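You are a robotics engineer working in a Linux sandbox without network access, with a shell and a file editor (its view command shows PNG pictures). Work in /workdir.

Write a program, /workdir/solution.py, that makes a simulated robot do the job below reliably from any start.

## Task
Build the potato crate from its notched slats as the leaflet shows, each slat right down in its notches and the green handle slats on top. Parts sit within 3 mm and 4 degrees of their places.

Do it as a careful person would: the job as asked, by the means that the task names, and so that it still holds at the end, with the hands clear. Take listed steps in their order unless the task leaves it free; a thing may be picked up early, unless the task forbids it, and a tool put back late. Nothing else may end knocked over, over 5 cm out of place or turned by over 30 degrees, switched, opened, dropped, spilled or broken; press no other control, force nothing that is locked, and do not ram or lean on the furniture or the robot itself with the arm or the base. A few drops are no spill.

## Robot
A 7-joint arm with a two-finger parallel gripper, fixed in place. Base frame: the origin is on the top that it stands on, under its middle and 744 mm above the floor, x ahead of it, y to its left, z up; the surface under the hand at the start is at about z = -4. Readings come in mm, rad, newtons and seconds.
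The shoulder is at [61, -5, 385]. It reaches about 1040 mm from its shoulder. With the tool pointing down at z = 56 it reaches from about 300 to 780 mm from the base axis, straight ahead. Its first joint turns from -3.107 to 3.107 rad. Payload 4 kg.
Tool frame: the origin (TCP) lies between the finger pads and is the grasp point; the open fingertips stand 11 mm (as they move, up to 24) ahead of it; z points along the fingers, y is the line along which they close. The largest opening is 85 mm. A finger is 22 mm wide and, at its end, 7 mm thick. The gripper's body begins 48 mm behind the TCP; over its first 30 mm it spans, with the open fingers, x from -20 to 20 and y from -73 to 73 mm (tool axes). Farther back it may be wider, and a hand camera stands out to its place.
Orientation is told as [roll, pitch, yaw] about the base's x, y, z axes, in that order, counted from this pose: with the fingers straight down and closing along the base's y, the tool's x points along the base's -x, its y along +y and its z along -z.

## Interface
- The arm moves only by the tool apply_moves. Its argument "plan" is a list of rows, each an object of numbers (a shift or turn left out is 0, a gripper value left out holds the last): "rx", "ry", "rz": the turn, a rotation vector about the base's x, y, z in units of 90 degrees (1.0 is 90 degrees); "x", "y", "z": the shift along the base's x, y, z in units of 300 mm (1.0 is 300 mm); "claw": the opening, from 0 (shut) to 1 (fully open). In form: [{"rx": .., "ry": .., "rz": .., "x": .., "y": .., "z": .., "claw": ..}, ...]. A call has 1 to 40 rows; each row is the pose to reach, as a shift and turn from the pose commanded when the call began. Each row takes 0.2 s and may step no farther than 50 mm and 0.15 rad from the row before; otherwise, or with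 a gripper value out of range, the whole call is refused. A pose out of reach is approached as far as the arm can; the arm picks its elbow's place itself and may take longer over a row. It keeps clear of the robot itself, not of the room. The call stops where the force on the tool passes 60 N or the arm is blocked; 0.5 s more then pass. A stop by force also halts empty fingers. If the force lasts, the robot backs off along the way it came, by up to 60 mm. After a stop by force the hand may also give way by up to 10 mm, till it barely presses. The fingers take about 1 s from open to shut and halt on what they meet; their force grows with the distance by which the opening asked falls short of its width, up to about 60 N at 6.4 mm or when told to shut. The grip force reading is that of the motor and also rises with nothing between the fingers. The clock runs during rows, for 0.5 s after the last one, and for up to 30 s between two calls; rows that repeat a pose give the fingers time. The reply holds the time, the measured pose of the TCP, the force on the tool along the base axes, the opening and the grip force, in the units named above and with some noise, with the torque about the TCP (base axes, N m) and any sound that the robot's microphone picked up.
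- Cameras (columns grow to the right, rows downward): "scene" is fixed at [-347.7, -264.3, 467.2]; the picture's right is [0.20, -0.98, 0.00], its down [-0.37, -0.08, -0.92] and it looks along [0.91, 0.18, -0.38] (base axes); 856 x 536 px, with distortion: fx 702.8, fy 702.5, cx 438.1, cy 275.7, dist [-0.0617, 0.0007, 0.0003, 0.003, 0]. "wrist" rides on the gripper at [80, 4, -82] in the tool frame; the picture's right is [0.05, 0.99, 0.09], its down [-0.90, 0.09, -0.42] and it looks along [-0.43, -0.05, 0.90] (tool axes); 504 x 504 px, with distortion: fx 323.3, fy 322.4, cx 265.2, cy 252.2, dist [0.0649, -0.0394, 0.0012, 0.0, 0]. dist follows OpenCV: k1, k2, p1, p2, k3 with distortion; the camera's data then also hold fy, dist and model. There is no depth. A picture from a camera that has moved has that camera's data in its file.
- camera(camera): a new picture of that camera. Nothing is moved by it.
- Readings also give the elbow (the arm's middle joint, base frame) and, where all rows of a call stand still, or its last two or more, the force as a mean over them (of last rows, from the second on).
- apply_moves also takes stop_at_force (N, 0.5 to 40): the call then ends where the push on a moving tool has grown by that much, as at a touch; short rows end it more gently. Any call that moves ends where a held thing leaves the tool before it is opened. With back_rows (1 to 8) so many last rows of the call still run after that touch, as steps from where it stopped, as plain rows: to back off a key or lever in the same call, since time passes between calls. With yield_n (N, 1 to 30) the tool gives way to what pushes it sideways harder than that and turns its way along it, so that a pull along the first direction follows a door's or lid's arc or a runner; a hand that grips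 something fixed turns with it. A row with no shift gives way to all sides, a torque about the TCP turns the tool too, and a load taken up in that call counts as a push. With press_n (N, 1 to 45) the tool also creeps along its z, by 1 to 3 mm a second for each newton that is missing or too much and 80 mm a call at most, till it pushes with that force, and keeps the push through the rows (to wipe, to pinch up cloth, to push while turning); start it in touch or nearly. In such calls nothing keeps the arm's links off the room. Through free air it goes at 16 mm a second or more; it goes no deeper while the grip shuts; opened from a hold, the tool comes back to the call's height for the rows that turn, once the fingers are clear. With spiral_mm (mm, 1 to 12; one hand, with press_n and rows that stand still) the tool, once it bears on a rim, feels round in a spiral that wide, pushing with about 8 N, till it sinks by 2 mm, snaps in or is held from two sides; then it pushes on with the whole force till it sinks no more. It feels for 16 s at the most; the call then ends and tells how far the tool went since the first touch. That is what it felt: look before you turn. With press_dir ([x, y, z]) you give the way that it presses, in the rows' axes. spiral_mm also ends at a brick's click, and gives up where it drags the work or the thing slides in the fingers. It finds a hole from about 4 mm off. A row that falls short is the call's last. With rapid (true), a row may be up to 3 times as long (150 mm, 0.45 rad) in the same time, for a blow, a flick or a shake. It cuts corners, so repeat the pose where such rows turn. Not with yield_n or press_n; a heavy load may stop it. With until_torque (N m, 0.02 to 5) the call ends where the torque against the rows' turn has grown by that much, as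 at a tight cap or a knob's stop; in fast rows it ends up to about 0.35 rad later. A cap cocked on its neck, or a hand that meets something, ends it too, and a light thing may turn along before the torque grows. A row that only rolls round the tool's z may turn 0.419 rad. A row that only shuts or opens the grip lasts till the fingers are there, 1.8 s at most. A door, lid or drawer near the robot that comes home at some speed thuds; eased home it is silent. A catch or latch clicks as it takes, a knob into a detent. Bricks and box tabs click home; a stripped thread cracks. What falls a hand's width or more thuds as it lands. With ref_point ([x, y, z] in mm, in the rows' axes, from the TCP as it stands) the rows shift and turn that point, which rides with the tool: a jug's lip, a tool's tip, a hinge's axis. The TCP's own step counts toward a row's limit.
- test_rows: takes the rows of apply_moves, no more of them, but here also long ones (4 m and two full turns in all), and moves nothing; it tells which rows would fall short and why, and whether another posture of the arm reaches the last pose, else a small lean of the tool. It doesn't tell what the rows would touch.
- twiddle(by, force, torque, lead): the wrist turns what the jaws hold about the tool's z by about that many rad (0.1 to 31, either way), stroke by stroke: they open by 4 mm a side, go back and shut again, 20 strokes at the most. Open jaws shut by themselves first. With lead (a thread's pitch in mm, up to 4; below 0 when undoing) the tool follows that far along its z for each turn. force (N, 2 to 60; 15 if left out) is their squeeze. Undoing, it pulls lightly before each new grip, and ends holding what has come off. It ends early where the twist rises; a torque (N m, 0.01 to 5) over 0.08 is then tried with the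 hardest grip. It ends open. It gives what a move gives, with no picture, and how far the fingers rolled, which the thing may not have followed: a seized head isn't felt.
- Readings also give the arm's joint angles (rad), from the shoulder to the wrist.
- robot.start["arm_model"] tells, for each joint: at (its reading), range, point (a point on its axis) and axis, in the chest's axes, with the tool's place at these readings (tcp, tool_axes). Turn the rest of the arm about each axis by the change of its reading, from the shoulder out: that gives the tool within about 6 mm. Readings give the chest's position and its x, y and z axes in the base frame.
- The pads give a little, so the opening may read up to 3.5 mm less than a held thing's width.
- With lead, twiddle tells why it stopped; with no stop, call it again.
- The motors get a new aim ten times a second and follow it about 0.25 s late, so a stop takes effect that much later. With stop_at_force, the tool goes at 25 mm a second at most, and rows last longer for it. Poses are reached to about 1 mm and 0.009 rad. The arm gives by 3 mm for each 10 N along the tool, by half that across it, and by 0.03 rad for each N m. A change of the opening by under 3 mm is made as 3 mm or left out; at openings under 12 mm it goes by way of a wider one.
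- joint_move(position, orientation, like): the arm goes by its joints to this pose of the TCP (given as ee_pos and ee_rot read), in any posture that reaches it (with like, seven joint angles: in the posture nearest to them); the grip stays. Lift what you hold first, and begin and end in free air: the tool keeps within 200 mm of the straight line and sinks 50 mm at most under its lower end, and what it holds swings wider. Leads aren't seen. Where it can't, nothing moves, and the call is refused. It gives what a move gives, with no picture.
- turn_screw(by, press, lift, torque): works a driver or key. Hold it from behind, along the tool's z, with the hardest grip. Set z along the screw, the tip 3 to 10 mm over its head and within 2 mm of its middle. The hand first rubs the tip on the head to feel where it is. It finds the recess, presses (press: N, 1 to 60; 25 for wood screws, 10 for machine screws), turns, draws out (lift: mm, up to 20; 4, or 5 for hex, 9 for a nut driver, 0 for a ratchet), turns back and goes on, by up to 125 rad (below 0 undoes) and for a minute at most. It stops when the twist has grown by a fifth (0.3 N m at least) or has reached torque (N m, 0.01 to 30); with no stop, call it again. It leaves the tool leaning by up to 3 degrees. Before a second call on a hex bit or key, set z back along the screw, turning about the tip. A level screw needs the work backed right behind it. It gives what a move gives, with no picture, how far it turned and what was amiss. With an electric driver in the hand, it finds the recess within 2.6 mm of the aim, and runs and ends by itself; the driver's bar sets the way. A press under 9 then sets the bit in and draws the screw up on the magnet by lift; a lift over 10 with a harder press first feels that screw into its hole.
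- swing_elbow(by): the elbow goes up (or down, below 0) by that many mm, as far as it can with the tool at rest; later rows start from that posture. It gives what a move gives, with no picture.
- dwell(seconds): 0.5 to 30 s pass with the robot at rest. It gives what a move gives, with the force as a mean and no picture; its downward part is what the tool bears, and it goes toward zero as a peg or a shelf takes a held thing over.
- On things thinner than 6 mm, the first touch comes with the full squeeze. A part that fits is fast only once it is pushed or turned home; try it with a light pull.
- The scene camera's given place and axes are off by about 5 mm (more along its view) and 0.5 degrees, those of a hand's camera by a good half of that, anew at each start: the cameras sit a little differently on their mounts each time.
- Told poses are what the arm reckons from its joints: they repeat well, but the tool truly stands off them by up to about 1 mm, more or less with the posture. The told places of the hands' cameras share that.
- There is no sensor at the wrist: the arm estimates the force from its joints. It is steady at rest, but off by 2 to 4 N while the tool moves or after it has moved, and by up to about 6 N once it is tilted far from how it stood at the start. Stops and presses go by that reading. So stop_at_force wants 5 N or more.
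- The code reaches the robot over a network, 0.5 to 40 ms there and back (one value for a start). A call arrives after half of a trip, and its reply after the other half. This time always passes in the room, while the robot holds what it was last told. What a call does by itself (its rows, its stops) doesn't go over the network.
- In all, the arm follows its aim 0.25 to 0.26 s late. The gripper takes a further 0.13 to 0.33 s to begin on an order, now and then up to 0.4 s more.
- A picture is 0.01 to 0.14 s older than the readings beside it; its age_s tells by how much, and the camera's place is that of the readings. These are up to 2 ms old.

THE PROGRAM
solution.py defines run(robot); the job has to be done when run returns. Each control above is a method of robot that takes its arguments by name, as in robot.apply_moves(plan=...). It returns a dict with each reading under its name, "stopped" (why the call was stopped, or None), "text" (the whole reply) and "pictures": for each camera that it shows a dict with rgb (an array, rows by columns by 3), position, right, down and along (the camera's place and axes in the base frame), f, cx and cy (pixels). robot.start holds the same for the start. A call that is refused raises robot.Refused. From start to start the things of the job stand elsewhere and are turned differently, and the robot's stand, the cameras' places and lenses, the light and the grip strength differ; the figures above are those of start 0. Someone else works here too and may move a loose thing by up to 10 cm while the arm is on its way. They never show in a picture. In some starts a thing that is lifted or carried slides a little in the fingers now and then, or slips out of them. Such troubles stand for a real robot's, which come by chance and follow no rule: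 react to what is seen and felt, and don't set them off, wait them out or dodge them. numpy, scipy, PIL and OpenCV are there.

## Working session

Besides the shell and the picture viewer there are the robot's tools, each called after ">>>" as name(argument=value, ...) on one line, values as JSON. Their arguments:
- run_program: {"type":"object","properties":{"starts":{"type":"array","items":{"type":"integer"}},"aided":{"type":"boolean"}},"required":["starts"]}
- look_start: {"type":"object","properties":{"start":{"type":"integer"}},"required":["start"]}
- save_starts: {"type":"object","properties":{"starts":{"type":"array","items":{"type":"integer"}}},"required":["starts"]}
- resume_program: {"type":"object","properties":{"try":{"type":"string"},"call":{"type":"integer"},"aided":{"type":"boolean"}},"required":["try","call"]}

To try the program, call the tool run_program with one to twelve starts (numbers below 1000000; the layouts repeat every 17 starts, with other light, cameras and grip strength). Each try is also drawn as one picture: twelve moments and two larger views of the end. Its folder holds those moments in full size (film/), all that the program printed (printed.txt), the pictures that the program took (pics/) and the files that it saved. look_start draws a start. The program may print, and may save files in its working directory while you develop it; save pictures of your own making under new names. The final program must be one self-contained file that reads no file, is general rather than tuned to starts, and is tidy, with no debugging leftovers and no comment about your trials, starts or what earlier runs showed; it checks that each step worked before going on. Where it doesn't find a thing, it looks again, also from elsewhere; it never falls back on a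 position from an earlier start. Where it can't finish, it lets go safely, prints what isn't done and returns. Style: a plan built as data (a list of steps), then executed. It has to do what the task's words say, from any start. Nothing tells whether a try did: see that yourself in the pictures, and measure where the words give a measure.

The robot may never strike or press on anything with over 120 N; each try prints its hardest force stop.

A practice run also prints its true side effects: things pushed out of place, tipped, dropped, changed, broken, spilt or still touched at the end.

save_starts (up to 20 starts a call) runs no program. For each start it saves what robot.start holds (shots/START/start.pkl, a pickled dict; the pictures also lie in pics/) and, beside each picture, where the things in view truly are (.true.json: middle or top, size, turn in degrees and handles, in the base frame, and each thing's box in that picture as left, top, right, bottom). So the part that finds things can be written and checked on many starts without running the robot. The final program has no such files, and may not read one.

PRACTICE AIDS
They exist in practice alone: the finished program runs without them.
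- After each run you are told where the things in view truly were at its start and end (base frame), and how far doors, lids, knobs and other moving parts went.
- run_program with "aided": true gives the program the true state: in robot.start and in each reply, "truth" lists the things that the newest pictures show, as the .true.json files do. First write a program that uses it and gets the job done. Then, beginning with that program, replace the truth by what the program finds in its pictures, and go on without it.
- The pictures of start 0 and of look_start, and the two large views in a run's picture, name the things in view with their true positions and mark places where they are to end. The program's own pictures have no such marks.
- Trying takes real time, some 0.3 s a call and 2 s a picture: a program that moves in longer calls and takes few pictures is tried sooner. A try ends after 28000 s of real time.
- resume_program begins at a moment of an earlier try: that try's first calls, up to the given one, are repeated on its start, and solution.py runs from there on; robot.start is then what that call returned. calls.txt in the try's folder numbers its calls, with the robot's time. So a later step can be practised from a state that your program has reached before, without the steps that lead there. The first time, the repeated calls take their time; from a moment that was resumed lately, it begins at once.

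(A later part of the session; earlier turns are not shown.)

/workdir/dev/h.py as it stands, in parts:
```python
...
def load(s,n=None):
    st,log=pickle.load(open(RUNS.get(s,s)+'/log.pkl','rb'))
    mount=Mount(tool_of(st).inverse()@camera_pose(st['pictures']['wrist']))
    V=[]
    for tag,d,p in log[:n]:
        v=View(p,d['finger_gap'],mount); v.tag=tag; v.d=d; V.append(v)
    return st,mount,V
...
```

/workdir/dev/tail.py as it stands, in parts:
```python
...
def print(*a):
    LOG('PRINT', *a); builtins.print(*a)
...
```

```bash
cd /workdir && cat dev/p5_plan.py
```

```text
# ---------------------------------------------------------------- planning moves

APPROACH = 55.0     # how far from a slat the straight approach begins
HOVER = 46.0        # how far above its goal a slat is measured in the hand
SAG = 20.0          # room left under a carried slat, which may slide in the fingers
HALF_TURNS = [np.diag(d) for d in ((1.0, 1, 1), (-1.0, -1, 1), (1.0, -1, -1), (-1.0, 1, -1))]


class Obstacles:
    """The table, fixed things and parts that the hand has to keep clear of."""

    def __init__(self, table, bodies):
        self.table, self.bodies = table, list(bodies)

    def without(self, *bodies):
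        return Obstacles(self.table, [body for body in self.bodies if body not in bodies])

    def plus(self, body):
        return Obstacles(self.table, self.bodies + [body])

    def allow(self, balls, margin):
        points, need = balls[:, :3], balls[:, 3] + margin
        return ((points[:, 2] - self.table > need).all()
                and all((body.distance(points) > need).all() for body in self.bodies))

    def allow_hand(self, tool, gap, margin=3.0):
        return reachable(tool) and self.allow(balls_at(tool, hand_balls(round(gap))), margin)

    def allow_approach(self, tool, gap):
        """Whether the open hand can come down to this pose, the last stretch along its fingers, and leave so."""
        poses = [tool.shifted(-back * tool.R[:, 2]) for back in np.linspace(0, APPROACH, 4)]
        return (all(self.allow_hand(pose, gap) for pose in poses)
                and all(self.allow_hand(pulled_into_reach(poses[-1].shifted(rise * UP)), gap) for rise in (25, 55, 90)))

    def route(self, start, end, balls, sag=0.0):
        """Poses from start to end that climb over whatever the balls, which ride with the tool, would meet."""
        poses, heights = between(start, end), []
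        for pose in poses:
            raised = (pulled_into_reach(pose.shifted(rise * UP)) for rise in range(0, 420, 8))
            clear = next((pose for pose in raised if self.allow(balls_at(pose.shifted(-sag * UP), balls), 11)), None)
            if clear is None:
                raise Surprise("no free way for the hand")
            heights.append(clear.p[2])
        heights = np.max([heights, heights[:1] + heights[:-1], heights[1:] + heights[-1:]], axis=0)
        heights = np.minimum(np.maximum.accumulate(heights), np.maximum.accumulate(heights[::-1])[::-1])
        corners = [start] + [pulled_into_reach(Pose(pose.p * FLAT + z * UP, pose.R)) for pose, z in zip(poses, heights)]
        return [pose for a, b in zip(corners, corners[1:] + [end]) for pose in between(a, b, 42)[1:]]


@dataclass(eq=False)
class Grip:
    """A way to hold a slat: by its faces or by its long edges."""
    by_faces: bool
    frame: np.ndarray   # in the slat's axes: toward the camera, along the closing line, toward the hand
    lean: float         # the hand's turn about the slat's length; the pads turn the slat along as they shut
    pitch: float        # the hand's turn about the closing line
    tcp: np.ndarray     # in the leaning frame
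    width: float
    opening: float
    cost: float

    @cached_property
    def holding(self):
        """The tool's pose on the slat once the fingers are shut."""
        return Pose(self.frame @ self.tcp, self.frame @ turn(self.pitch * Y) @ DOWNWARD)

    @cached_property
    def reaching(self):
        """The tool's pose on the slat before the fingers shut."""
        return Pose(3 * self.frame[:, 2], turn(self.lean * self.frame[:, 0])) @ self.holding.shifted(-3 * self.frame[:, 2])

    @property
    def square(self):
        return self.by_faces and abs(self.pitch) < 0.3 and abs(self.tcp[0]) < 50


def grips(slat):
    """The ways to take the slat as it lies, the handiest first."""
    length, thick, tall = slat.half
    usual = {"long": 20, "short": 0, "handle": 12}[slat.kind]   # puts a notch or an end under the camera
    offsets = [usual + step for step in (0, -20, 22, -45, 45, -70, 70, -95, 95, -125) if abs(usual + step) < length - 8]
    pitches = (0, 0.25, -0.25, 0.5, -0.5, 0.75, -0.75, 1.0, -1.0)
    found = []
    for by_faces, half_turn in itertools.product((True, False), HALF_TURNS):
        frame = half_turn if by_faces else half_turn @ turn(np.pi / 2 * X)
        ahead, across, back = (slat.pose.R @ frame).T
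        width, depth, bites = (thick, tall, (34.5, 22)) if by_faces else (tall, thick, (2 * thick - 3.6, 7))
        leans = np.arange(-7, 8) * 0.07 if by_faces else (0, 0.13, -0.13)
        awkward = 0.5 * abs(wrap(bearing(ahead) - bearing(slat.pose.p)))
        for lean, pitch in itertools.product(leans, pitches):
            steepness = (back[2] * np.cos(lean) - across[2] * np.sin(lean)) * np.cos(pitch) + ahead[2] * np.sin(pitch)
            if steepness < 0.15:
                continue
            tips = fingertip_reach(2 * width) * np.cos(pitch) + 11 * abs(np.sin(pitch)) + 14 * abs(np.sin(lean))
            span = width * np.cos(lean) + (depth - 3) * abs(np.sin(lean))
            for offset, bite, play in itertools.product(offsets, bites, (8, 3.6)):
                cost = (awkward + 6 * abs(lean) + 3 * abs(pitch) + 3 * (1 - steepness) + abs(offset - usual) / 25
                        + 1.5 * (bite < bites[0]) + (play < 8))
                found.append(Grip(by_faces, frame, lean, pitch, np.array([offset, 0, depth - bite + tips]),
                                  2 * width, 2 * (span + play), cost))
    return sorted(found, key=lambda grip: grip.cost)


def way_out(slat, grip, obstacles):
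    """Shifts of the hand after which the gripped slat can rise freely, or None."""
    tool = slat.pose @ grip.reaching
    skin = replace(slat, pose=tool @ grip.holding.inverse()).skin()
    limits = [(body, min(body.distance(skin).min(), 3) - 2) for body in obstacles.bodies]
    if any(limit < -6 for _, limit in limits):
        return None
    sideways = [[6 * UP, 6 * UP + far * compass(angle)] for far in (25, 60) for angle in np.arange(8) * np.pi / 4]
    for shifts in [[20 * UP], [-45 * tool.R[:, 2]]] + sideways:
        corners = [np.zeros(3)] + shifts + [shifts[-1] + 130 * UP]
        steps = np.concatenate([spread(a, b, 10) for a, b in zip(corners, corners[1:])])
        if (all(body.distance(skin + step).min() > limit for step in steps for body, limit in limits)
                and all(obstacles.allow_hand(tool.shifted(shift), grip.width, 2) for shift in shifts)):
            return shifts
    return None


@dataclass(eq=False)
class Move:
    slat: Part
    grip: Grip
    way_out: list
    goal: Pose


def plan_move(slat, goals, obstacles, suits=lambda grip: True):
    """The handiest way to bring the slat to one of the goals, which come best first; or None."""
    obstacles = obstacles.without(slat)
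    alike = HALF_TURNS[:2] if slat.kind == "handle" else HALF_TURNS
    goals = [(rank, Pose(goal.p, goal.R @ half_turn)) for rank, goal in enumerate(goals) for half_turn in alike]
    ups = np.array([goal.R[2] for _, goal in goals]).reshape(-1, 3)
    for grip in filter(suits, grips(slat)):
        downward = ups @ grip.holding.R[:, 2] < -0.15
        start = slat.pose @ grip.reaching
        if not downward.any() or not obstacles.plus(slat).allow_approach(start, grip.opening):
            continue
        ends = [(rank, goal, goal @ grip.holding) for rank, goal in itertools.compress(goals, downward)]
        ends = [(0.05 * rank + abs(twist(end)) + 0.5 * abs(twist(end) - twist(start)), goal, end)
                for rank, goal, end in ends if reachable(end) and reachable(end.shifted(HOVER * UP))]
        for _, goal, end in sorted(ends, key=first)[:12]:
            if obstacles.allow_approach(end, grip.width + 10):
                shifts = way_out(slat, grip, obstacles)
                if shifts is None:
                    break
                return Move(slat, grip, shifts, goal)
    return None


def fixtures(board):
    """The board, the robot's stand, the leaflet that leans behind the board, and where walls may be."""
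    length, width, _ = board.half
    leaflet = board.pose @ Pose((width + 6) * Y, turn(-0.36 * X)) @ Pose(np.array([0, 60.0, 140]), np.eye(3))
    walls = [Block(board.pose @ Pose(middle, np.eye(3)), np.array([900.0, 900, 900]))
             for middle in ((width + 1070) * Y, (length + 1120) * X, -(length + 1120) * X)]
    return [board, STAND, Block(leaflet, np.array([290.0, 60, 145]))] + walls


def spare_places(slat, board, obstacles, stance):
    """Poses on the free table in front of the board for a slat that is to stand or lie there."""
    orientations, height = {
        "on edge": ([np.eye(3)], slat.half[2]),
        "on end": ([turn(k * np.pi / 4 * UP) @ turn(end * np.pi / 2 * Y) for k in range(8) for end in (1, -1)],
                   slat.half[0]),
        "flat": ([turn(side * np.pi / 2 * X) for side in (1, -1)], slat.half[1]),
    }[stance]
    spots = [np.array([x, -board.half[1] - 85, height - board.half[2]]) for x in range(-360, 361, 60)]
    spots.sort(key=lambda spot: abs(norm(board.pose.out(spot)[:2]) - 540))
    others = obstacles.without(slat, board).bodies
    places = [board.pose @ Pose(spot, R) for spot in spots for R in orientations]
    return [place for place in places
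            if all(body.distance(replace(slat, pose=place).skin()).min() > 40 for body in others)]
```

```bash
cd /workdir && cat dev/p6_job.py dev/tail.py
```

```text
# ---------------------------------------------------------------- the job

WORK_MIDDLE = np.array([540.0, 20.0, 30.0])
OVERVIEWS = [[((-60, -150, 490), -1.3), ((100, -90, 450), -0.4), ((80, 130, 450), 0.5), ((-100, 150, 490), 1.4)],
             [((20, 260, 400), 0.9), ((170, 40, 400), 0.0), ((40, -240, 400), -0.9), ((-20, 0, 520), 0.0)]]
ALL_ROUND = [(80, 0, 330), (-10, 110, 310), (-40, 0, 380), (-10, -110, 310)]
SQUARE_ROLLS = (0, np.pi / 2)
SLANTED_ROLLS = [k * np.pi / 12 for k in range(12) if k % 6]
SEATED = 3.5    # a slat's notches are this near their places, or else a whole notch depth off
TOUCH = 10.0    # N


def resting(part):
    """How far a part at rest may be off along and about its own axes."""
    if part.kind == "crate":
        return SLIDING
    vertical = np.abs(part.pose.R[2]) > 0.95
    return np.concatenate([np.where(vertical, 1.0, 10.0), np.where(vertical, 0.1, 0.02)])


class Job:
    """What is known of the room, and the actions that build the crate."""

    def __init__(self, robot):
        self.arm = Arm(robot)
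        self.crate, self.board, self.loose = None, None, []
        self.load = None        # the move whose slat is in the hand
        self.holding = None     # the tool's pose on that slat

    @property
    def parts(self):
        return [self.crate] + self.loose

    @property
    def steps_left(self):
        return [step for step in PLAN if not self.crate or step not in self.crate.steps]

    @property
    def missing(self):
        return list((Counter(map(first, self.steps_left)) - Counter(slat.kind for slat in self.loose)).elements())

    @property
    def obstacles(self):
        if not self.board:
            return Obstacles(WORK_MIDDLE[2], [STAND])
        return Obstacles(self.board.pose.p[2] - self.board.half[2], self.parts + fixtures(self.board))

    def seat(self, step):
        return self.crate.pose @ seat_pose(*step, self.crate.scale)

    # ------------------------------------------------------------ looking

    def travel(self, pose):
        if not self.arm.follow(self.obstacles.route(self.arm.pose, pose, hand_balls(round(self.arm.gap)))):
            raise Surprise("the hand was held up on its way")

    def look(self, target, offset, heading=None):
        """A picture of the target from about that far off it, or from the nearest place that the hand can get to."""
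        obstacles = self.obstacles
        for shift in sorted(itertools.product(range(-300, 301, 30), range(-300, 301, 30), range(0, 121, 40)), key=norm):
            eye = target + offset + shift
            pose = self.arm.aimed(eye, target, bearing(eye - SHOULDER) if heading is None else heading)
            if norm(wrist(pose)) > NEAREST + 50 and obstacles.allow_hand(pose, OPEN, 30):
                self.travel(pose)
                self.arm.set_gap(OPEN)
                return self.arm.look()
        raise Surprise("no place to look from")

    def survey(self):
        """Finds the crate's bottom, the board and the slats, and calibrates the camera on them."""
        mount, views = self.arm.mount, []
        for overview in OVERVIEWS:
            views += [self.look(WORK_MIDDLE, offset, heading) for offset, heading in overview]
            self.crate = find_crate(views, mount)
            if self.crate:
                break
        else:
            raise GiveUp("the crate's bottom was not found")
        crate = self.crate
        self.loose, self.board = [], find_board(crate, [crate], views)
        along, across, _ = self.board.pose.R.T
        for k, distance in enumerate((-390, -290, -190, -60, 60, 190, 290, 390)):
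            views.append(self.look(self.board.pose.p + distance * along + 45 * UP, 55 * (-1) ** k * across + 310 * UP))
        views += [self.look(crate.pose.p + 40 * UP, turn(bearing(crate.pose.p) * UP) @ [40, 100 * side, 240],
                            bearing(crate.pose.p) + 1.4 * side) for side in (1, -1)]
        fit([crate], [LEVEL], views, radii=(10, 8, 6, 4, 3, 2, 1.5), sizing=True, mount=mount)
        if not (Evidence(crate, views).clear and Evidence(crate, views[-2:]).sound):
            raise Surprise("the pictures of the crate's bottom disagree")
        mount.grey = board_tint(crate, views)
        self.loose = find_slats(self.missing, views, [crate], crate.scale,
                                lambda points: np.abs(points[..., 2] - crate.pose.p[2] - 25) < 45, SQUARE_ROLLS, 700)
        fit(self.parts, [LEVEL] + [ANY_WAY] * len(self.loose), views, radii=(3, 2, 1.5), sizing=True, mount=mount)
        self.board = find_board(crate, self.parts, views)

    def refit(self, part, views, doubt=None):
        """A copy of the part fitted to the views, and what they say of it."""
        fitted, others = replace(part), [other for other in self.parts if other is not part]
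        fit([fitted], [resting(part) if doubt is None else doubt], views, others)
        return fitted, Evidence(fitted, views, others)

    def review(self, views, *subjects):
        """Measures the subjects anew and follows what else has shifted. Returns the parts that aren't there."""
        gone = []
        for part in self.parts:
            before = Evidence(part, views, self.parts)
            if part in subjects or (before.telling and not before.sound):
                fitted, evidence = self.refit(part, views)
                if evidence.sound and (part in subjects or evidence.edges > before.edges + 0.15):
                    part.pose = fitted.pose
                elif evidence.refuted or part in subjects:
                    gone.append(part)
        return gone

    def expect(self, views, *subjects):
        gone = self.review(views, *subjects)
        if gone:
            raise Surprise(f"a part ({gone[0].kind}) is not where it was", gone[0].pose.p)

    def search(self, near):
        """Looks round, first near that place, till the crate and all slats are accounted for."""
        length, width, _ = self.board.half
        places = [self.board.pose.out(np.array([x, y, 30.0])) for x, y in
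                  [(0, 0), (-250, 0), (250, 0), (-length - 60, 0), (length + 60, 0),
                   (-170, -width - 90), (170, -width - 90), (-300, width + 50), (300, width + 50)]]
        views = []
        for place in [near * FLAT + places[0] * UP] + sorted(places, key=lambda place: norm(place - near)):
            fresh = [self.look(place, turn(bearing(place) * UP) @ offset) for offset in ALL_ROUND]
            views = views[-8:] + fresh
            if self.crate in self.review(fresh):
                self.find_crate_again()
            self.check_top_slats(fresh)
            gone = self.review(fresh)
            self.loose = [slat for slat in self.loose if slat not in gone]
            for rolls in (SQUARE_ROLLS, SLANTED_ROLLS):
                if self.missing:
                    self.loose += find_slats(self.missing, views, self.parts, self.crate.scale,
                                             lambda points: (norm(points - place) < 380) & (points[..., 2] > place[2] - 45),
                                             rolls, 60 * len(rolls))
            self.count_seated()
            if not self.missing:
                return

    def find_crate_again(self):
        views = [self.look(self.crate.pose.p + 30 * UP, offset, heading) for offset, heading in OVERVIEWS[0]]
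        reach = range(-120, 121, 5)
        guess = search_near(self.crate, (reach, reach, [0]), np.outer(np.arange(-0.6, 0.61, 0.05), UP), views, ())
        fit([guess], [SLIDING], views, radii=(10, 8, 6, 4, 3, 2))
        if not Evidence(guess, views).plausible:
            raise GiveUp("the crate is no longer as it was built")
        self.crate.pose = guess.pose

    def check_top_slats(self, views):
        """Takes a step back if its slat is not in the crate's top layer any more."""
        for step in [step for step in self.crate.steps if step[1] == self.crate.steps[-1][1]]:
            rest = replace(self.crate, steps=tuple(other for other in self.crate.steps if other != step))
            if Evidence(Part(step[0], self.seat(step), rest.scale), views, [rest] + self.loose).refuted:
                self.crate.steps = rest.steps

    def count_seated(self):
        """Counts loose slats that are right down in the next notches as built."""
        for step, slat in itertools.product(self.steps_left, list(self.loose)):
            if slat.kind == step[0] and step[1] == self.steps_left[0][1] and misplacement(slat, self.seat(step)) < SEATED:
                self.loose.remove(slat)
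                self.crate.steps += (step,)
                if not self.steps_left:
                    return

    # ------------------------------------------------------------ handling

    def examine(self, slat):
        """Measures a slat from above, and from all round unless it stands on its edge. Returns the views."""
        heading = min((bearing(side * slat.pose.R[:, 0]) for side in (1, -1)),
                      key=lambda angle: abs(wrap(angle - bearing(slat.pose.p - SHOULDER))))
        if abs(slat.pose.R[2, 2]) > 0.99:
            views = [self.look(slat.pose.p, 310 * UP, heading)]
        else:
            views = [self.look(slat.pose.p, turn(bearing(slat.pose.p) * UP) @ offset)
                     for offset in ((20, 150, 250), (130, 0, 260), (20, -150, 250))]
        self.expect(views, slat)
        return views

    def pick(self, move, views):
        slat, grip, planned = move.slat, move.grip, move.slat.pose
        tool = slat.pose @ grip.reaching
        self.arm.set_gap(grip.opening)
        self.travel(tool.shifted(-APPROACH * tool.R[:, 2]))
        close_up = self.arm.look()
        fitted, _ = self.refit(slat, views + [close_up])
        if misplacement(fitted, planned) > 5 or Evidence(fitted, [close_up], self.obstacles_to(slat)).doubtful:
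            raise Surprise("the slat has moved", slat.pose.p)
        slat.pose = fitted.pose
        tool = slat.pose @ grip.reaching
        if not self.arm.follow(between(tool.shifted(-APPROACH * tool.R[:, 2]), tool, 10), stop_at_force=TOUCH):
            if norm(self.arm.pose.p - tool.p) > 4:
                raise Surprise("the fingers met something", slat.pose.p)
        self.arm.set_gap(0)
        if abs(self.arm.gap + 1 - grip.width) > 4:
            self.arm.set_gap(grip.opening)
            raise Surprise("the fingers did not shut on the slat", slat.pose.p)
        self.loose.remove(slat)
        self.load, self.holding = move, grip.holding

    def obstacles_to(self, slat):
        return [part for part in self.parts if part is not slat]

    def check_load(self):
        if self.arm.gap < self.load.grip.width - 6:
            self.load = None
            raise Surprise("the slat slipped out of the fingers", self.arm.pose.p)

    def carry(self, goal, shifts=()):
        """Brings the held slat over the goal, beginning with these shifts."""
        corners = [self.arm.pose] + [self.arm.pose.shifted(shift) for shift in shifts]
        skin = replace(self.load.slat, pose=self.holding.inverse()).skin()
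        balls = np.concatenate([hand_balls(round(self.arm.gap)), as_balls(skin)])
        poses = [pose for a, b in zip(corners, corners[1:]) for pose in between(a, b, 15)[1:]]
        arrived = self.arm.follow(
            poses + self.obstacles.route(corners[-1], (goal @ self.holding).shifted(HOVER * UP), balls, SAG))
        self.check_load()
        if not arrived:
            raise Surprise("the slat was held up on its way", self.arm.pose.p)

    def measure_load(self):
        """Measures how the slat sits in the fingers, and the crate if that is in the picture too."""
        view, tool = self.arm.look(), self.arm.pose
        slat = find_in_hand(replace(self.load.slat, pose=tool @ self.holding.inverse()), tool, view)
        self.holding = slat.pose.inverse() @ tool
        crate = replace(self.crate)
        fit([crate], [(0.6, 0.6, 0.3, 1e-4, 1e-4, 0.003)], [view], [slat] + self.loose, radii=(4, 3, 2, 1.5, 1))
        evidence = Evidence(crate, [view], [slat] + self.loose)
        if evidence.edges > 0.55 and norm(crate.pose.p - tool.p) < 300:
            self.crate.pose = crate.pose
        return evidence

    def lower(self, goal, pace):
        """Lowers the held slat till it bears. Returns whether it has got down to the goal."""
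        target = goal @ self.holding
        if self.arm.go(target.shifted(28 * UP)):
            self.arm.go(target.shifted(-4 * UP), pace, stop_at_force=TOUCH)
        self.check_load()
        if self.arm.pose.p[2] - target.p[2] > SEATED:
            self.measure_load()
        return self.arm.pose.p[2] - (goal @ self.holding).p[2] < SEATED + 1

    def release(self):
        slat, width = self.load.slat, self.load.grip.width
        slat.pose = self.arm.pose @ self.holding.inverse()
        self.loose.append(slat)
        self.load = None
        self.arm.set_gap(width + 11)
        self.arm.go(self.arm.pose.shifted(-APPROACH * self.arm.pose.R[:, 2]), 15)
        return slat

    def put_in(self, step, shifts):
        """Seats the held slat in its notches and checks it there."""
        self.carry(self.seat(step), shifts)
        for along, across in ((0, 0), (0, 0), (3, 0), (-3, 0), (0, 2.5), (0, -2.5)):
            if self.measure_load().doubtful:
                raise Surprise("the crate has moved", self.crate.pose.p)
            if self.lower(self.seat(step) @ ORIGIN.shifted([along, across, 0]), pace=4):
                break
            self.arm.go(self.arm.pose.shifted(25 * UP))
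        else:
            raise Surprise("the slat does not go into its notches", self.crate.pose.p)
        slat = self.release()
        views = [self.look(slat.pose.p, side * slat.pose.R[:, 1] + 40 * unit(slat.pose.p * FLAT) + 260 * UP)
                 for side in (90, -90)]
        slat.pose = self.refit(slat, views, ANY_WAY)[0].pose
        self.expect(views, self.crate, slat)
        self.count_seated()

    def put_down(self, goal, shifts=()):
        self.carry(goal, shifts)
        self.measure_load()
        self.lower(goal, pace=2.5)
        self.arm.go(self.arm.pose.shifted(2 * UP))
        self.release()

    def shift(self, move, views):
        self.pick(move, views)
        self.put_down(move.goal, move.way_out)

    # ------------------------------------------------------------ deciding

    def move_aside(self, slat, stances):
        obstacles = self.obstacles
        moves = (plan_move(slat, spare_places(slat, self.board, obstacles, stance), obstacles) for stance in stances)
        return next(filter(None, moves), None)

    def move_in(self, slat, step):
        return plan_move(slat, [self.seat(step)], self.obstacles, lambda grip: grip.square)

    def walled_in(self, slat):
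        """Whether the walls will have grown too near this slat by the time that it is needed."""
        step = next(step for step in self.steps_left if step[0] == slat.kind)
        grown = replace(self.crate, steps=tuple(PLAN[:PLAN.index(step)]))
        if grown.steps == self.crate.steps or grown.distance(slat.skin()).min() > 40:
            return False
        return not plan_move(slat, [self.seat(step)], Obstacles(self.obstacles.table, [grown]),
                             lambda grip: grip.square and grip.cost < 2.7)

    def advance(self):
        """Does the next thing that brings the plan's next step nearer."""
        step = self.steps_left[0]
        if self.arm.contorted:
            self.arm.go_home()
        if not self.crate.steps:
            for slat in self.loose:
                if self.walled_in(slat) and self.move_aside(slat, ["on edge"]):
                    views = self.examine(slat)
                    move = self.move_aside(slat, ["on edge"])
                    if move:
                        return self.shift(move, views)
        slats = sorted((slat for slat in self.loose if slat.kind == step[0]),
                       key=lambda slat: norm((slat.pose.p - self.crate.pose.p) * FLAT))
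        if not slats:
            raise GiveUp(f"no {step[0]} slat is to be found")
        stances = ["on edge", "on end", "flat"]
        slat = (next((slat for slat in slats if self.move_in(slat, step)), None)
                or next((slat for slat in slats if self.move_aside(slat, stances)), slats[0]))
        views = self.examine(slat)
        move = self.move_in(slat, step)
        if move:
            self.pick(move, views)
            return self.put_in(step, move.way_out)
        move = self.move_aside(slat, stances)
        if not move:
            raise GiveUp(f"the fingers cannot get at the {slat.kind} slat")
        return self.shift(move, views)

    def free_hand(self):
        """Puts down what the hand holds and draws the hand back."""
        if self.load:
            self.arm.go(self.arm.pose.shifted(-300 * UP), 5, stop_at_force=TOUCH)
            self.release()
        else:
            self.arm.go(pulled_into_reach(self.arm.pose.shifted(-APPROACH * self.arm.pose.R[:, 2])), 15)
        self.arm.go_home()

    def build(self):
        self.arm.go_home()
        surveyed, doubt = False, None
        for _ in range(4 * len(PLAN)):
            try:
                if not surveyed:
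                    self.survey()
                    surveyed, doubt = True, self.crate.pose.p if self.missing else None
                elif doubt is not None or not self.steps_left:
                    self.search(self.crate.pose.p if doubt is None else doubt)
                    doubt = None
                    if not self.steps_left:
                        return
                else:
                    self.advance()
            except Surprise as surprise:
                print(f"Looking again: {surprise.args[0]}.")
                doubt = surprise.args[1] if len(surprise.args) > 1 else self.arm.pose.p
                self.free_hand()
        raise GiveUp("too many attempts have failed")


def run(robot):
    job = Job(robot)
    try:
        job.build()
        print("The crate is built.")
    except (GiveUp, robot.Refused) as reason:
        left = ", ".join(f"{kind} slat of layer {layer}" for kind, layer, _ in job.steps_left)
        print(f"Stopped: {reason}. Not done: {left or 'the last check'}.")
    job.free_hand()


# ---- development logging
import pickle, time, traceback, builtins
np.set_printoptions(suppress=True, precision=2, linewidth=200)
_T0 = time.process_time()
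def LOG(*a):
    with open('log.txt', 'a') as f: builtins.print('%5.0f' % (time.process_time() - _T0), *a, file=f)
def print(*a):
    LOG('PRINT', *a); builtins.print(*a)
Evidence.__repr__ = lambda s: f"<n{s.seen} e{s.edges:.2f} x{s.ends:.2f} c{s.miscoloured:.2f}>"
Part.__repr__ = lambda s: f"{s.kind}{s.pose.p.round(1)} yaw{np.degrees(bearing(s.pose.R[:, 0])):.1f} up{s.pose.R[2].round(2)}"
Grip.__repr__ = lambda g: 'faces%d lean%.2f pitch%.2f tcp%s open%.0f cost%.1f' % (g.by_faces, g.lean, g.pitch, g.tcp.round(0), g.opening, g.cost)
Pose.__repr__ = lambda s: f"P{s.p.round(1)}"
View.__repr__ = lambda s: f"v{getattr(s, 'n', '')}"
class Spy:
    def __init__(s, robot):
        s.r = robot; s.Refused = robot.Refused; s.start = dict(robot.start); s.log = []; s.n = 0; s.job = None
        if 'ee_pos' not in s.start or 'wrist' not in s.start.get('pictures', {}):
            s.start.update(robot.dwell(seconds=.5)); s.start['pictures'] = robot.camera(camera='wrist')['pictures']
        s.d = s.start
    def camera(s, **k):
        d = s.r.camera(**k); s.n += 1; j = s.job
        state = dict(parts=[(p.kind, p.pose.p, p.pose.R, p.scale, p.steps) for p in j.parts] if j.crate else [], corr=(j.arm.mount.correction.p, j.arm.mount.correction.R), grey=j.arm.mount.grey,
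                     board=j.board and (j.board.pose.p, j.board.pose.R, j.board.half), load=j.load and (j.load.slat.kind, j.holding.p, j.holding.R))
        s.log.append((state, {**{a: b for a, b in s.d.items() if a != 'pictures'}, 'truth': d.get('truth')}, d['pictures']['wrist'])); LOG('    #%d picture v%d' % (s.n, len(s.log) - 1)); s.truth = d.get('truth')
        return d
    def __getattr__(s, name):
        def call(**k):
            d = getattr(s.r, name)(**k); s.n += 1
            if 'ee_pos' in d:
                s.d = d
                LOG('    #%d' % s.n, name[:5], len(k.get('plan', [])), d['ee_pos'], 'F', np.round(d['ft_force']), 'gap', d['finger_gap'], 'q', np.round(d['joint angles'], 1), 't', d['time_s'], d['stopped'] or '', d.get('heard', ''))
            return d
        return call
def _trace(cls, name, show=lambda self, r: r):
    f = getattr(cls, name)
    def g(self, *a, **k):
        LOG('>', name, *a)
        r = f(self, *a, **k)
        out = show(self, r)
        if out is not None: LOG('<', name, out)
        return r
    setattr(cls, name, g)
for _n in ('pick', 'lower', 'release', 'put_in', 'put_down', 'examine', 'review', 'find_crate_again', 'drag', 'free_hand'):
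    if hasattr(Job, _n): _trace(Job, _n)
_trace(Job, 'survey', lambda j, r: (j.crate.scale, j.arm.mount.correction.p, j.board.half, len(j.loose), j.parts))
_trace(Job, 'search', lambda j, r: (j.missing, len(j.crate.steps), j.parts))
_trace(Job, 'count_seated', lambda j, r: (len(j.crate.steps)))
_trace(Job, 'measure_load', lambda j, r: (j.holding.p, np.degrees(pose_change(j.holding, j.load.grip.holding)[3:]).round(1), 'nominal', j.load.grip.holding.p, r, j.crate))
_refit = Job.refit
def _r(self, part, *a):
    r = _refit(self, part, *a); LOG('  refit', part.kind, pose_change(r[0].pose, part.pose)[:3].round(1), r); return r
Job.refit = _r
_cs = Job.count_seated
def _c(self):
    if self.steps_left and self.loose: LOG('  MISPLACED %.1f' % min(misplacement(s, self.seat(self.steps_left[0])) for s in self.loose))
    return _cs(self)
Job.count_seated = _c
_look = Arm.look
def _l(self):
    v = _look(self); v.n = len(self.robot.log) - 1; return v
Arm.look = _l
_init = Job.__init__
def _i(self, robot):
    _init(self, robot); robot.job = self
Job.__init__ = _i
_run = run
def run(robot):
    spy = Spy(robot)
    try: _run(spy)
    except Exception:
        LOG(traceback.format_exc()); raise
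    finally: pickle.dump((spy.start, spy.log), open('log.pkl', 'wb'))
```

```bash
cd /workdir && cat solution.py; cat runs/009_start1/printed.txt | cut -c1-1500; cat dev/h.py dev/show.py; ls runs/008_start0; cat runs/008_start0/printed.txt
```

```text
def run(robot):
    print(robot.test_rows(plan=[{"z":0.1},{"z":0.2,"x":0.1}]))
    print(robot.test_rows(plan=[{"z":0.1},{"x":2.0},{"rz":-0.5},{"rz":-1.0}]))
    try: print(robot.joint_move(position=[1500,0,300],orientation=[0,0,0]))
    except robot.Refused as e: print('REF',e)
{'stopped': None, 'text': 'every row is in reach', 'every row is in reach': '', 'truth': [{'name': 'slatted bottom', 'centre': [510.0, 15.0, 24.0], 'size': [260.0, 157.0, 44.0], 'yaw': -36.0, 'tilt': 0, 'foot_top_z': [2.0, 46.0]}, {'name': 'short slat', 'centre': [259.0, 199.0, 24.0], 'size': [191.0, 14.0, 44.0], 'yaw': 54.0, 'tilt': 0, 'foot_top_z': [2.0, 46.0]}, {'name': 'short slat', 'centre': [303.0, 178.0, 24.0], 'size': [191.0, 14.0, 44.0], 'yaw': 46.0, 'tilt': 0, 'foot_top_z': [2.0, 46.0]}, {'name': 'long slat', 'centre': [722.0, -277.0, 24.0], 'size': [260.0, 14.0, 44.0], 'yaw': -126.0, 'tilt': 0, 'foot_top_z': [2.0, 46.0]}, {'name': 'long slat', 'centre': [710.0, -207.0, 24.0], 'size': [260.0, 14.0, 44.0], 'yaw': -124.0, 'tilt': 0, 'foot_top_z': [2.0, 46.0]}, {'name': 'short slat', 'centre': [331.0, 147.0, 24.0], 'size': [191.0, 14.0, 44.0], 'yaw': 54.0, 'tilt': 0, 'foot_top_z': [2.0, 46.0]}, {'name': 'short slat', 'centre': [366.0, 121.0, 24.0], 'size': [191.0, 14.0, 44.0], 'yaw': 54.0, 'tilt': 0, 'foot_top_z': [2.0, 46.0]}, {'name': 'long slat', 'centre': [676.0, -142.0, 24.0], 'size': [260.0, 14.0, 44.0], 'yaw': 54.0, 'tilt': 0, 'foot_top_z': [2.0, 46.0]}, {'name': 'long slat', 'centre': [641.0, -116.0, 24.0], 'size': [260.0, 14.0, 44.0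], 'yaw': 54.0, 'tilt': 0, 'foot_top_z': [2.0, 46.0]}, {'name': 'handle slat', 'centre': [223.0, 226.0, 30.0], 'size': [191.0, 14.0, 56.0], 'yaw': 54.0, 'tilt': 0, 'foot_top_z': [2.0, 58.0]}, {'name': 'handle slat', 'centre': [432.0
{'stopped': None, 'text': 'would fall short: row 2, 3 (row 2: joint 4 at its end (1 is at the shoulder); short by 324.0 mm and 0.0 rad; another posture of the arm reaches the last pose)', 'would fall short': 'row 2, 3 (row 2: joint 4 at its end (1 is at the shoulder); short by 324.0 mm and 0.0 rad; another posture of the arm reaches the last pose)', 'truth': [{'name': 'slatted bottom', 'centre': [510.0, 15.0, 24.0], 'size': [260.0, 157.0, 44.0], 'yaw': -36.0, 'tilt': 0, 'foot_top_z': [2.0, 46.0]}, {'name': 'short slat', 'centre': [259.0, 199.0, 24.0], 'size': [191.0, 14.0, 44.0], 'yaw': 54.0, 'tilt': 0, 'foot_top_z': [2.0, 46.0]}, {'name': 'short slat', 'centre': [303.0, 178.0, 24.0], 'size': [191.0, 14.0, 44.0], 'yaw': 46.0, 'tilt': 0, 'foot_top_z': [2.0, 46.0]}, {'name': 'long slat', 'centre': [722.0, -277.0, 24.0], 'size': [260.0, 14.0, 44.0], 'yaw': -126.0, 'tilt': 0, 'foot_top_z': [2.0, 46.0]}, {'name': 'long slat', 'centre': [710.0, -207.0, 24.0], 'size': [260.0, 14.0, 44.0], 'yaw': -124.0, 'tilt': 0, 'foot_top_z': [2.0, 46.0]}, {'name': 'short slat', 'centre': [331.0, 147.0, 24.0], 'size': [191.0, 14.0, 44.0], 'yaw': 54.0, 'tilt': 0, 'foot_top_z': [2.0, 46.0]}, {'name': 'short slat', 'centre': [366.0, 121.0, 24.0], 'size': [191.0, 14.0, 44.0], 'yaw': 54.0, 'tilt': 0, 'foot_top_z': [2.0, 46.0]}, {'name': 'long slat', 'centre': [676.0, -142.0, 24.0], 'size': [260.0, 14.0, 44.0], 'yaw': 54.0, 'tilt': 0, 'foot_top_z': [2.0, 46.0]}, {'name': 'long slat', 'centre': [641.0, -
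REF it found no way there; nothing moved
import pickle,glob,sys,time,os
for _f in sorted(glob.glob('/workdir/dev/p[0-9]_*.py')): exec(compile(open(_f).read(),_f,'exec'))
np.set_printoptions(suppress=True,precision=2,linewidth=170)
R0=np.diag([-1.,1,-1])
RUNS={int(d.split('start')[1]):d for d in glob.glob('/workdir/runs/00[67]_start*')}
def tool_of(d): return Pose(np.array(d['ee_pos']),Rotation.from_euler('xyz',d['ee_rot']).as_matrix()@R0)
def load(s,n=None):
    st,log=pickle.load(open(RUNS.get(s,s)+'/log.pkl','rb'))
    mount=Mount(tool_of(st).inverse()@camera_pose(st['pictures']['wrist']))
    V=[]
    for tag,d,p in log[:n]:
        v=View(p,d['finger_gap'],mount); v.tag=tag; v.d=d; V.append(v)
    return st,mount,V
def true_parts(T):
    out=[];b=[t for t in T if t['name'] in('slatted bottom','long slat')]
    sc=b[0]['size'][0]/262
    for t in T:
        k=t['name'].split()[0]; R=turn(UP*np.radians(t['yaw']))@turn(X*np.radians(t['tilt']))
        if k=='slatted': out.insert(0,Part('crate',Pose(np.array(t['centre'])-UP*22*sc,R),sc))
        elif k in LENGTH: out.append(Part(k,Pose(np.array(t['centre'],float),R),sc))
    return out
def rgb_of(v,g=.7): return (255*np.clip(v.colour@np.linalg.inv(COLOUR_MIX).T/255,0,1)**g).astype(np.uint8)[...,::-1].copy()
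def draw(v,parts,z=2,others=None):
    im=cv2.resize(rgb_of(v),None,fx=z,fy=z,interpolation=cv2.INTER_CUBIC)
    for p in parts:
        m=v.match(p,parts if others is None else others,1.5)
        if m is None: continue
        for q,o,c in zip(v.project(m.local),m.offset,m.clear):
            cv2.circle(im,tuple((((q+.5)*z-.5)*16).astype(int)),20,(255,255,0) if abs(o)<1.2 and c>.3 else (0,0,255),-1,cv2.LINE_AA,4)
    return im
def grid(ims,cols,f='/tmp/m.png'):
    ims=list(ims)
    while len(ims)%cols: ims.append(ims[0]*0)
    cv2.imwrite(f,np.vstack([np.hstack(ims[i:i+cols]) for i in range(0,len(ims),cols)]))
def cal(s,mount):
    P,p,R=pickle.load(open(f'/tmp/cal{s}.pkl','rb')); mount.correction=Pose(p,R)
    return [Part(k,Pose(a,b),c) for k,a,b,c in P]

Evidence.__repr__=lambda self:f"<n{self.seen} e{self.edges:.2f} x{self.ends:.2f} c{self.miscoloured:.2f} s{self.score:.0f}>"
def loadrun(d,idx=None):
    st,log=pickle.load(open('/workdir/runs/'+d+'/log.pkl','rb'))
    mount=Mount(tool_of(st).inverse()@camera_pose(st['pictures']['wrist']))
    mount.correction=Pose(*log[-1][0]['corr']); mount.grey=log[-1][0]['grey']
    V={}
    for k,(state,r,p) in enumerate(log):
        if idx is None or k in idx:
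            v=View(p,r['finger_gap'],mount); v.d=r; v.state=state; v.parts=[Part(k_,Pose(a,b),c,e) for k_,a,b,c,e in state['parts']]; v.tool=tool_of(r); V[k]=v
            v.held=[Part(state['load'][0],v.tool@Pose(*state['load'][1:]).inverse(),v.parts[0].scale)] if state['load'] else []
    return V
exec(open('/workdir/dev/h.py').read())
ims=[]
for a in sys.argv[1:]:
    d,ks=a.split(':'); V=loadrun(d,[int(k) for k in ks.split(',')])
    for k,v in V.items():
        im=cv2.resize(draw(v,v.parts+v.held,1.3),(620,620)); cv2.putText(im,f'{d} v{k}',(5,610),0,.6,(0,255,255),2); ims.append(im)
grid(ims,min(3,len(ims)))
calls.txt
film
film.png
log.pkl
log.txt
pics
printed.txt
solution.py
Looking again: the slat slipped out of the fingers.
Looking again: a part (long) is not where it was.
Looking again: the hand was held up on its way.
Looking again: the slat was held up on its way.
Looking again: the hand was held up on its way.
The crate is built.
```

```bash
cd /workdir && python - <<'E'
import pickle
d=pickle.load(open('shots/0/start.pkl','rb'))
print(d.keys()); print(d['arm_model'])
E
```

```text
dict_keys(['stopped', 'text', 'time_s', 'ee_pos', 'ee_rot', 'ft_force', 'moment', 'finger_gap', 'gripper_force', 'joint angles', 'elbow', 'chest position', 'chest axes', 'pictures', 'arm_model'])
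{'at': [0.21886, 0.61453, 0.75904, 1.58982, -0.45658, 1.12102, -2.49128], 'range': [[-3.05433, 3.05433], [-2.19911, 2.19911], [-3.05433, 3.05433], [0.03491, 2.53073], [-3.05433, 3.05433], [-2.04204, 2.04204], [-3.05433, 3.05433]], 'point': [[60.0, 0.0, -128.3], [61.2, -5.2, 0.0], [181.0, 14.9, 171.9], [301.9, 46.5, 341.3], [453.8, -61.9, 248.4], [529.9, -119.6, 202.4], [530.2, -119.5, 35.0]], 'axis': [[0.0, 0.0, 1.0], [-0.2171, 0.9762, 0.0], [-0.5628, -0.1252, -0.8171], [0.3915, 0.8302, -0.3968], [-0.7172, 0.5455, 0.4337], [0.6055, 0.7958, 0.0005], [-0.0012, 0.0003, 1.0]], 'slides': [False, False, False, False, False, False, False], 'tcp': [530.4, -119.5, -107.1], 'tool_axes': [[-1.0, 0.0001, -0.0012], [0.0001, 1.0, -0.0003], [0.0012, -0.0003, -1.0]]}
```

```bash
cd /workdir && grep -n "PRINT" runs/008_start0/log.txt; grep -n -B14 -A8 "held up" runs/008_start0/log.txt | cut -c1-230 | head -120
```

```text
161:   26 PRINT Looking again: the slat slipped out of the fingers.
346:   29 PRINT Looking again: a part (long) is not where it was.
417:   32 PRINT Looking again: the hand was held up on its way.
461:   32 PRINT Looking again: the slat was held up on its way.
626:   38 PRINT Looking again: the hand was held up on its way.
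796:   40 PRINT The crate is built.
403-   32     #208 apply 1 [461.0, 474.4, 306.4] F [-0. -1.  0.] gap 85.0 q [ 0.8  1.1 -1.1  0.9 -1.7 -1.9  2.5] t 374.1  
404-   32     #209 picture v62
405-   32     #210 apply 8 [535.8, 423.8, 310.5] F [-1. -1. -1.] gap 85.0 q [ 0.5  1.1 -1.3  0.7 -2.  -1.8  2.7] t 376.2  
406-   32     #211 picture v63
407-   32     #212 apply 9 [572.7, 328.6, 304.8] F [-1. -2.  0.] gap 85.0 q [-0.1  1.2 -1.5  1.1 -2.2 -1.4  2.6] t 378.6  
408-   32     #213 picture v64
409-   32 > review [v62, v63, v64] long[552.7 430.8 130.5] yaw2.0 up[-1.   -0.01 -0.01]
410-   32   refit long [-0.5 -1.2  0. ] (long[ 202.2 -197.7    2.1] yaw127.4 up[-0.  1. -0.], <n162 e0.66 x0.23 c0.00>)
411-   32   refit long [3.9 1.7 0.3] (long[556.7 432.6 130.8] yaw-11.7 up[-1. -0. -0.], <n211 e0.82 x0.82 c0.00>)
412-   32 < review []
413-   32 < examine [v62, v63, v64]
414-   32 > pick Move(slat=long[556.7 432.6 130.8] yaw-11.7 up[-1. -0. -0.], grip=faces1 lean-0.14 pitch0.25 tcp[20.  0. 16.] open36 cost5.0, way_out=[array([ 0.,  0., 20.])], goal=P[594.9  19.6 144.9]) [v62, v63, v64]
415-   32     #214 apply 1 [572.3, 329.2, 304.9] F [-2. -2.  0.] gap 35.5 q [-0.1  1.2 -1.5  1.1 -2.2 -1.4  2.6] t 380.4  
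416-   32     #215 apply 22 [579.1, 342.8, 264.9] F [-2. -2.  1.] gap 35.5 q [ 0.   1.8 -2.5  1.  -1.5 -1.9  3.1] t 383.1  
417:   32 PRINT Looking again: the hand was held up on its way.
418-   32 > free_hand
419-   32     #216 apply 4 [581.4, 338.1, 270.7] F [-2. -1. -0.] gap 35.5 q [ 0.   1.7 -2.5  1.  -1.5 -1.9  3.1] t 383.9  
420-   32     #217 apply 4 [581.5, 338.0, 399.6] F [-2. -2. -2.] gap 35.5 q [ 0.   1.4 -2.3  0.8 -1.8 -1.9  3.1] t 385.2  
421-   32     #218 joint 0 [480.1, -0.6, 400.1] F [-1. -2. -1.] gap 35.5 q [-0.   0.3  0.   1.6 -0.   1.3  0. ] t 396.9  
422-   32 > search [579.1 342.8 264.9]
423-   32     #219 apply 17 [556.3, 339.5, 273.6] F [-2. -3.  0.] gap 35.5 q [ 0.6  0.8 -0.1  1.1  0.2  1.2 -0.2] t 401.0  
424-   32     #220 apply 1 [556.6, 339.3, 273.6] F [-1. -1. -1.] gap 85.0 q [ 0.6  0.8 -0.1  1.2  0.2  1.2 -0.2] t 402.6  
425-   32     #221 picture v65
--
447-   32 > review [v69, v70, v71] long[556.7 432.6 130.8] yaw-11.7 up[-1. -0. -0.]
448-   32   refit long [-0.2 -0.6 -0. ] (long[ 202.6 -197.1    2. ] yaw127.3 up[-0.  1. -0.], <n158 e0.66 x0.30 c0.00>)
449-   32   refit long [ 0.1  0.4 -0.1] (long[556.7 432.9 130.7] yaw-1.7 up[-1. -0. -0.], <n222 e0.81 x0.78 c0.00>)
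450-   32 < review []
451-   32 < examine [v69, v70, v71]
452-   32 > pick Move(slat=long[556.7 432.9 130.7] yaw-1.7 up[-1. -0. -0.], grip=faces1 lean0.14 pitch-0.25 tcp[ 0.  0. 16.] open36 cost5.0, way_out=[array([ 0.,  0., 20.])], goal=P[594.9  19.6 144.9]) [v69, v70, v71]
453-   32     #234 apply 1 [576.8, 331.0, 305.2] F [-3. -0. -1.] gap 35.9 q [ 0.2  0.8 -0.3  1.1 -0.2  1.2  0.1] t 417.5  
454-   32     #235 apply 21 [593.0, 373.4, 144.7] F [-1. -3.  3.] gap 35.9 q [ 0.1  1.6 -0.4  0.5 -0.8  1.7 -1. ] t 422.3  
455-   32     #236 picture v72
456-   32   refit long [-0.4  0.3  0.2] (long[556.3 433.2 130.9] yaw75.7 up[-1. -0.  0.], <n317 e0.86 x0.80 c0.00>)
457-   32     #237 apply 7 [564.1, 418.4, 130.6] F [-2. -3.  1.] gap 35.9 q [ 0.1  1.6 -0.4  0.7 -0.8  1.5 -1. ] t 425.2  
458-   32     #238 apply 1 [564.1, 418.3, 130.7] F [-2. -3.  2.] gap 14.4 q [ 0.1  1.6 -0.4  0.7 -0.8  1.5 -1. ] t 426.8  
459-   32 > put_in ('long', 4, 1) [array([ 0.,  0., 20.])]
460-   32     #239 apply 22 [491.0, 283.6, 186.4] F [-1. -3. -1.] gap 14.4 q [ 0.2  1.5 -0.6  0.5 -0.1  2.1 -1.1] t 430.7  
461:   32 PRINT Looking again: the slat was held up on its way.
462-   32 > free_hand
463-   32     #240 apply 22 [490.2, 284.0, 147.2] F [-1. -3.  4.] gap 14.4 q [ 0.2  1.5 -0.5  0.4 -0.1  2.  -1. ] t 433.4 stopped in row 11: the force on the tool changed by as much as was asked; the commanded pose now lies on the
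464-   32 > release
465-   32     #241 apply 1 [490.2, 283.9, 147.2] F [-1. -3.  2.] gap 25.7 q [ 0.2  1.5 -0.5  0.4 -0.1  2.  -1. ] t 434.5  
466-   32     #242 apply 4 [496.3, 281.6, 152.1] F [-1. -3.  2.] gap 25.7 q [ 0.2  1.5 -0.6  0.4  0.   2.1 -1.1] t 435.2  
467-   32 < release long[475.6 289.  141.7] yaw-55.9 up[-0.91  0.23 -0.33]
468-   32     #243 apply 7 [488.7, 279.0, 237.2] F [ 1. -3.  2.] gap 25.7 q [ 0.2  1.4 -0.7  0.5 -0.   2.  -1.1] t 436.5  
469-   32     #244 joint 0 [480.1, -0.6, 400.4] F [-0. -1. -0.] gap 25.7 q [-0.   0.3 -0.   1.6  0.   1.3  0. ] t 440.4  
--
612-   38     #318 apply 14 [459.9, 475.5, 308.0] F [-0. -2. -2.] gap 56.6 q [ 0.8  1.1 -1.   0.9 -1.8 -1.8  2.5] t 569.0  
613-   38     #319 apply 1 [460.0, 475.4, 307.9] F [-0. -2. -2.] gap 85.0 q [ 0.8  1.1 -1.   0.9 -1.8 -1.8  2.5] t 570.3  
614-   38     #320 picture v95
615-   38     #321 apply 8 [535.4, 425.9, 312.6] F [-1. -2. -3.] gap 85.0 q [ 0.5  1.1 -1.2  0.7 -2.1 -1.8  2.7] t 572.6  
616-   38     #322 picture v96
617-   38     #323 apply 9 [573.0, 330.2, 306.9] F [-3. -1. -0.] gap 85.0 q [-0.1  1.2 -1.4  1.1 -2.3 -1.4  2.6] t 575.0  
618-   38     #324 picture v97
619-   38 > review [v95, v96, v97] long[552.5 432.5 132.3] yaw-150.0 up[-1.    0.05  0.01]
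620-   38   refit long [ 0.6  1.1 -1.4] (long[553.  433.7 130.8] yaw-118.9 up[-1.  0. -0.], <n222 e0.75 x0.72 c0.00>)
621-   38 < review []
622-   38 < examine [v95, v96, v97]
623-   38 > pick Move(slat=long[553.  433.7 130.8] yaw-118.9 up[-1.  0. -0.], grip=faces1 lean-0.21 pitch0.25 tcp[20.  0. 17.] open38 cost4.5, way_out=[array([ 0.,  0., 20.])], goal=P[479.  112.6 144.9]) [v95, v96, v97]
624-   38     #325 apply 1 [573.0, 330.3, 306.8] F [-3. -1. -0.] gap 38.6 q [-0.1  1.2 -1.4  1.1 -2.3 -1.4  2.6] t 576.6  
625-   38     #326 apply 22 [577.6, 344.5, 264.8] F [-3. -2.  0.] gap 38.6 q [ 0.   1.8 -2.5  1.1 -1.5 -1.9  3.1] t 579.4  
626:   38 PRINT Looking again: the hand was held up on its way.
627-   38 > free_hand
628-   38     #327 apply 4 [580.4, 337.6, 271.5] F [-3. -2. -1.] gap 38.6 q [ 0.   1.8 -2.5  1.  -1.6 -1.9  3.1] t 580.1  
629-   38     #328 apply 4 [580.4, 337.5, 400.1] F [-2. -3. -1.] gap 38.6 q [ 0.   1.5 -2.4  0.8 -1.8 -1.9  3.1] t 581.5  
630-   38     #329 joint 0 [479.9, 0.1, 399.6] F [-1. -0. -1.] gap 38.6 q [-0.   0.3 -0.   1.6  0.   1.3  0. ] t 593.5  
631-   38 > search [577.6 344.5 264.8]
632-   38     #330 apply 17 [555.1, 341.4, 274.2] F [-1. -1.  0.] gap 38.6 q [ 0.6  0.8 -0.2  1.2  0.3  1.2 -0.3] t 597.4  
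633-   38     #331 apply 1 [555.1, 340.1, 274.4] F [-0. -2. -1.] gap 85.0 q [ 0.6  0.8 -0.2  1.2  0.3  1.2 -0.2] t 599.0  
634-   38     #332 picture v98
```

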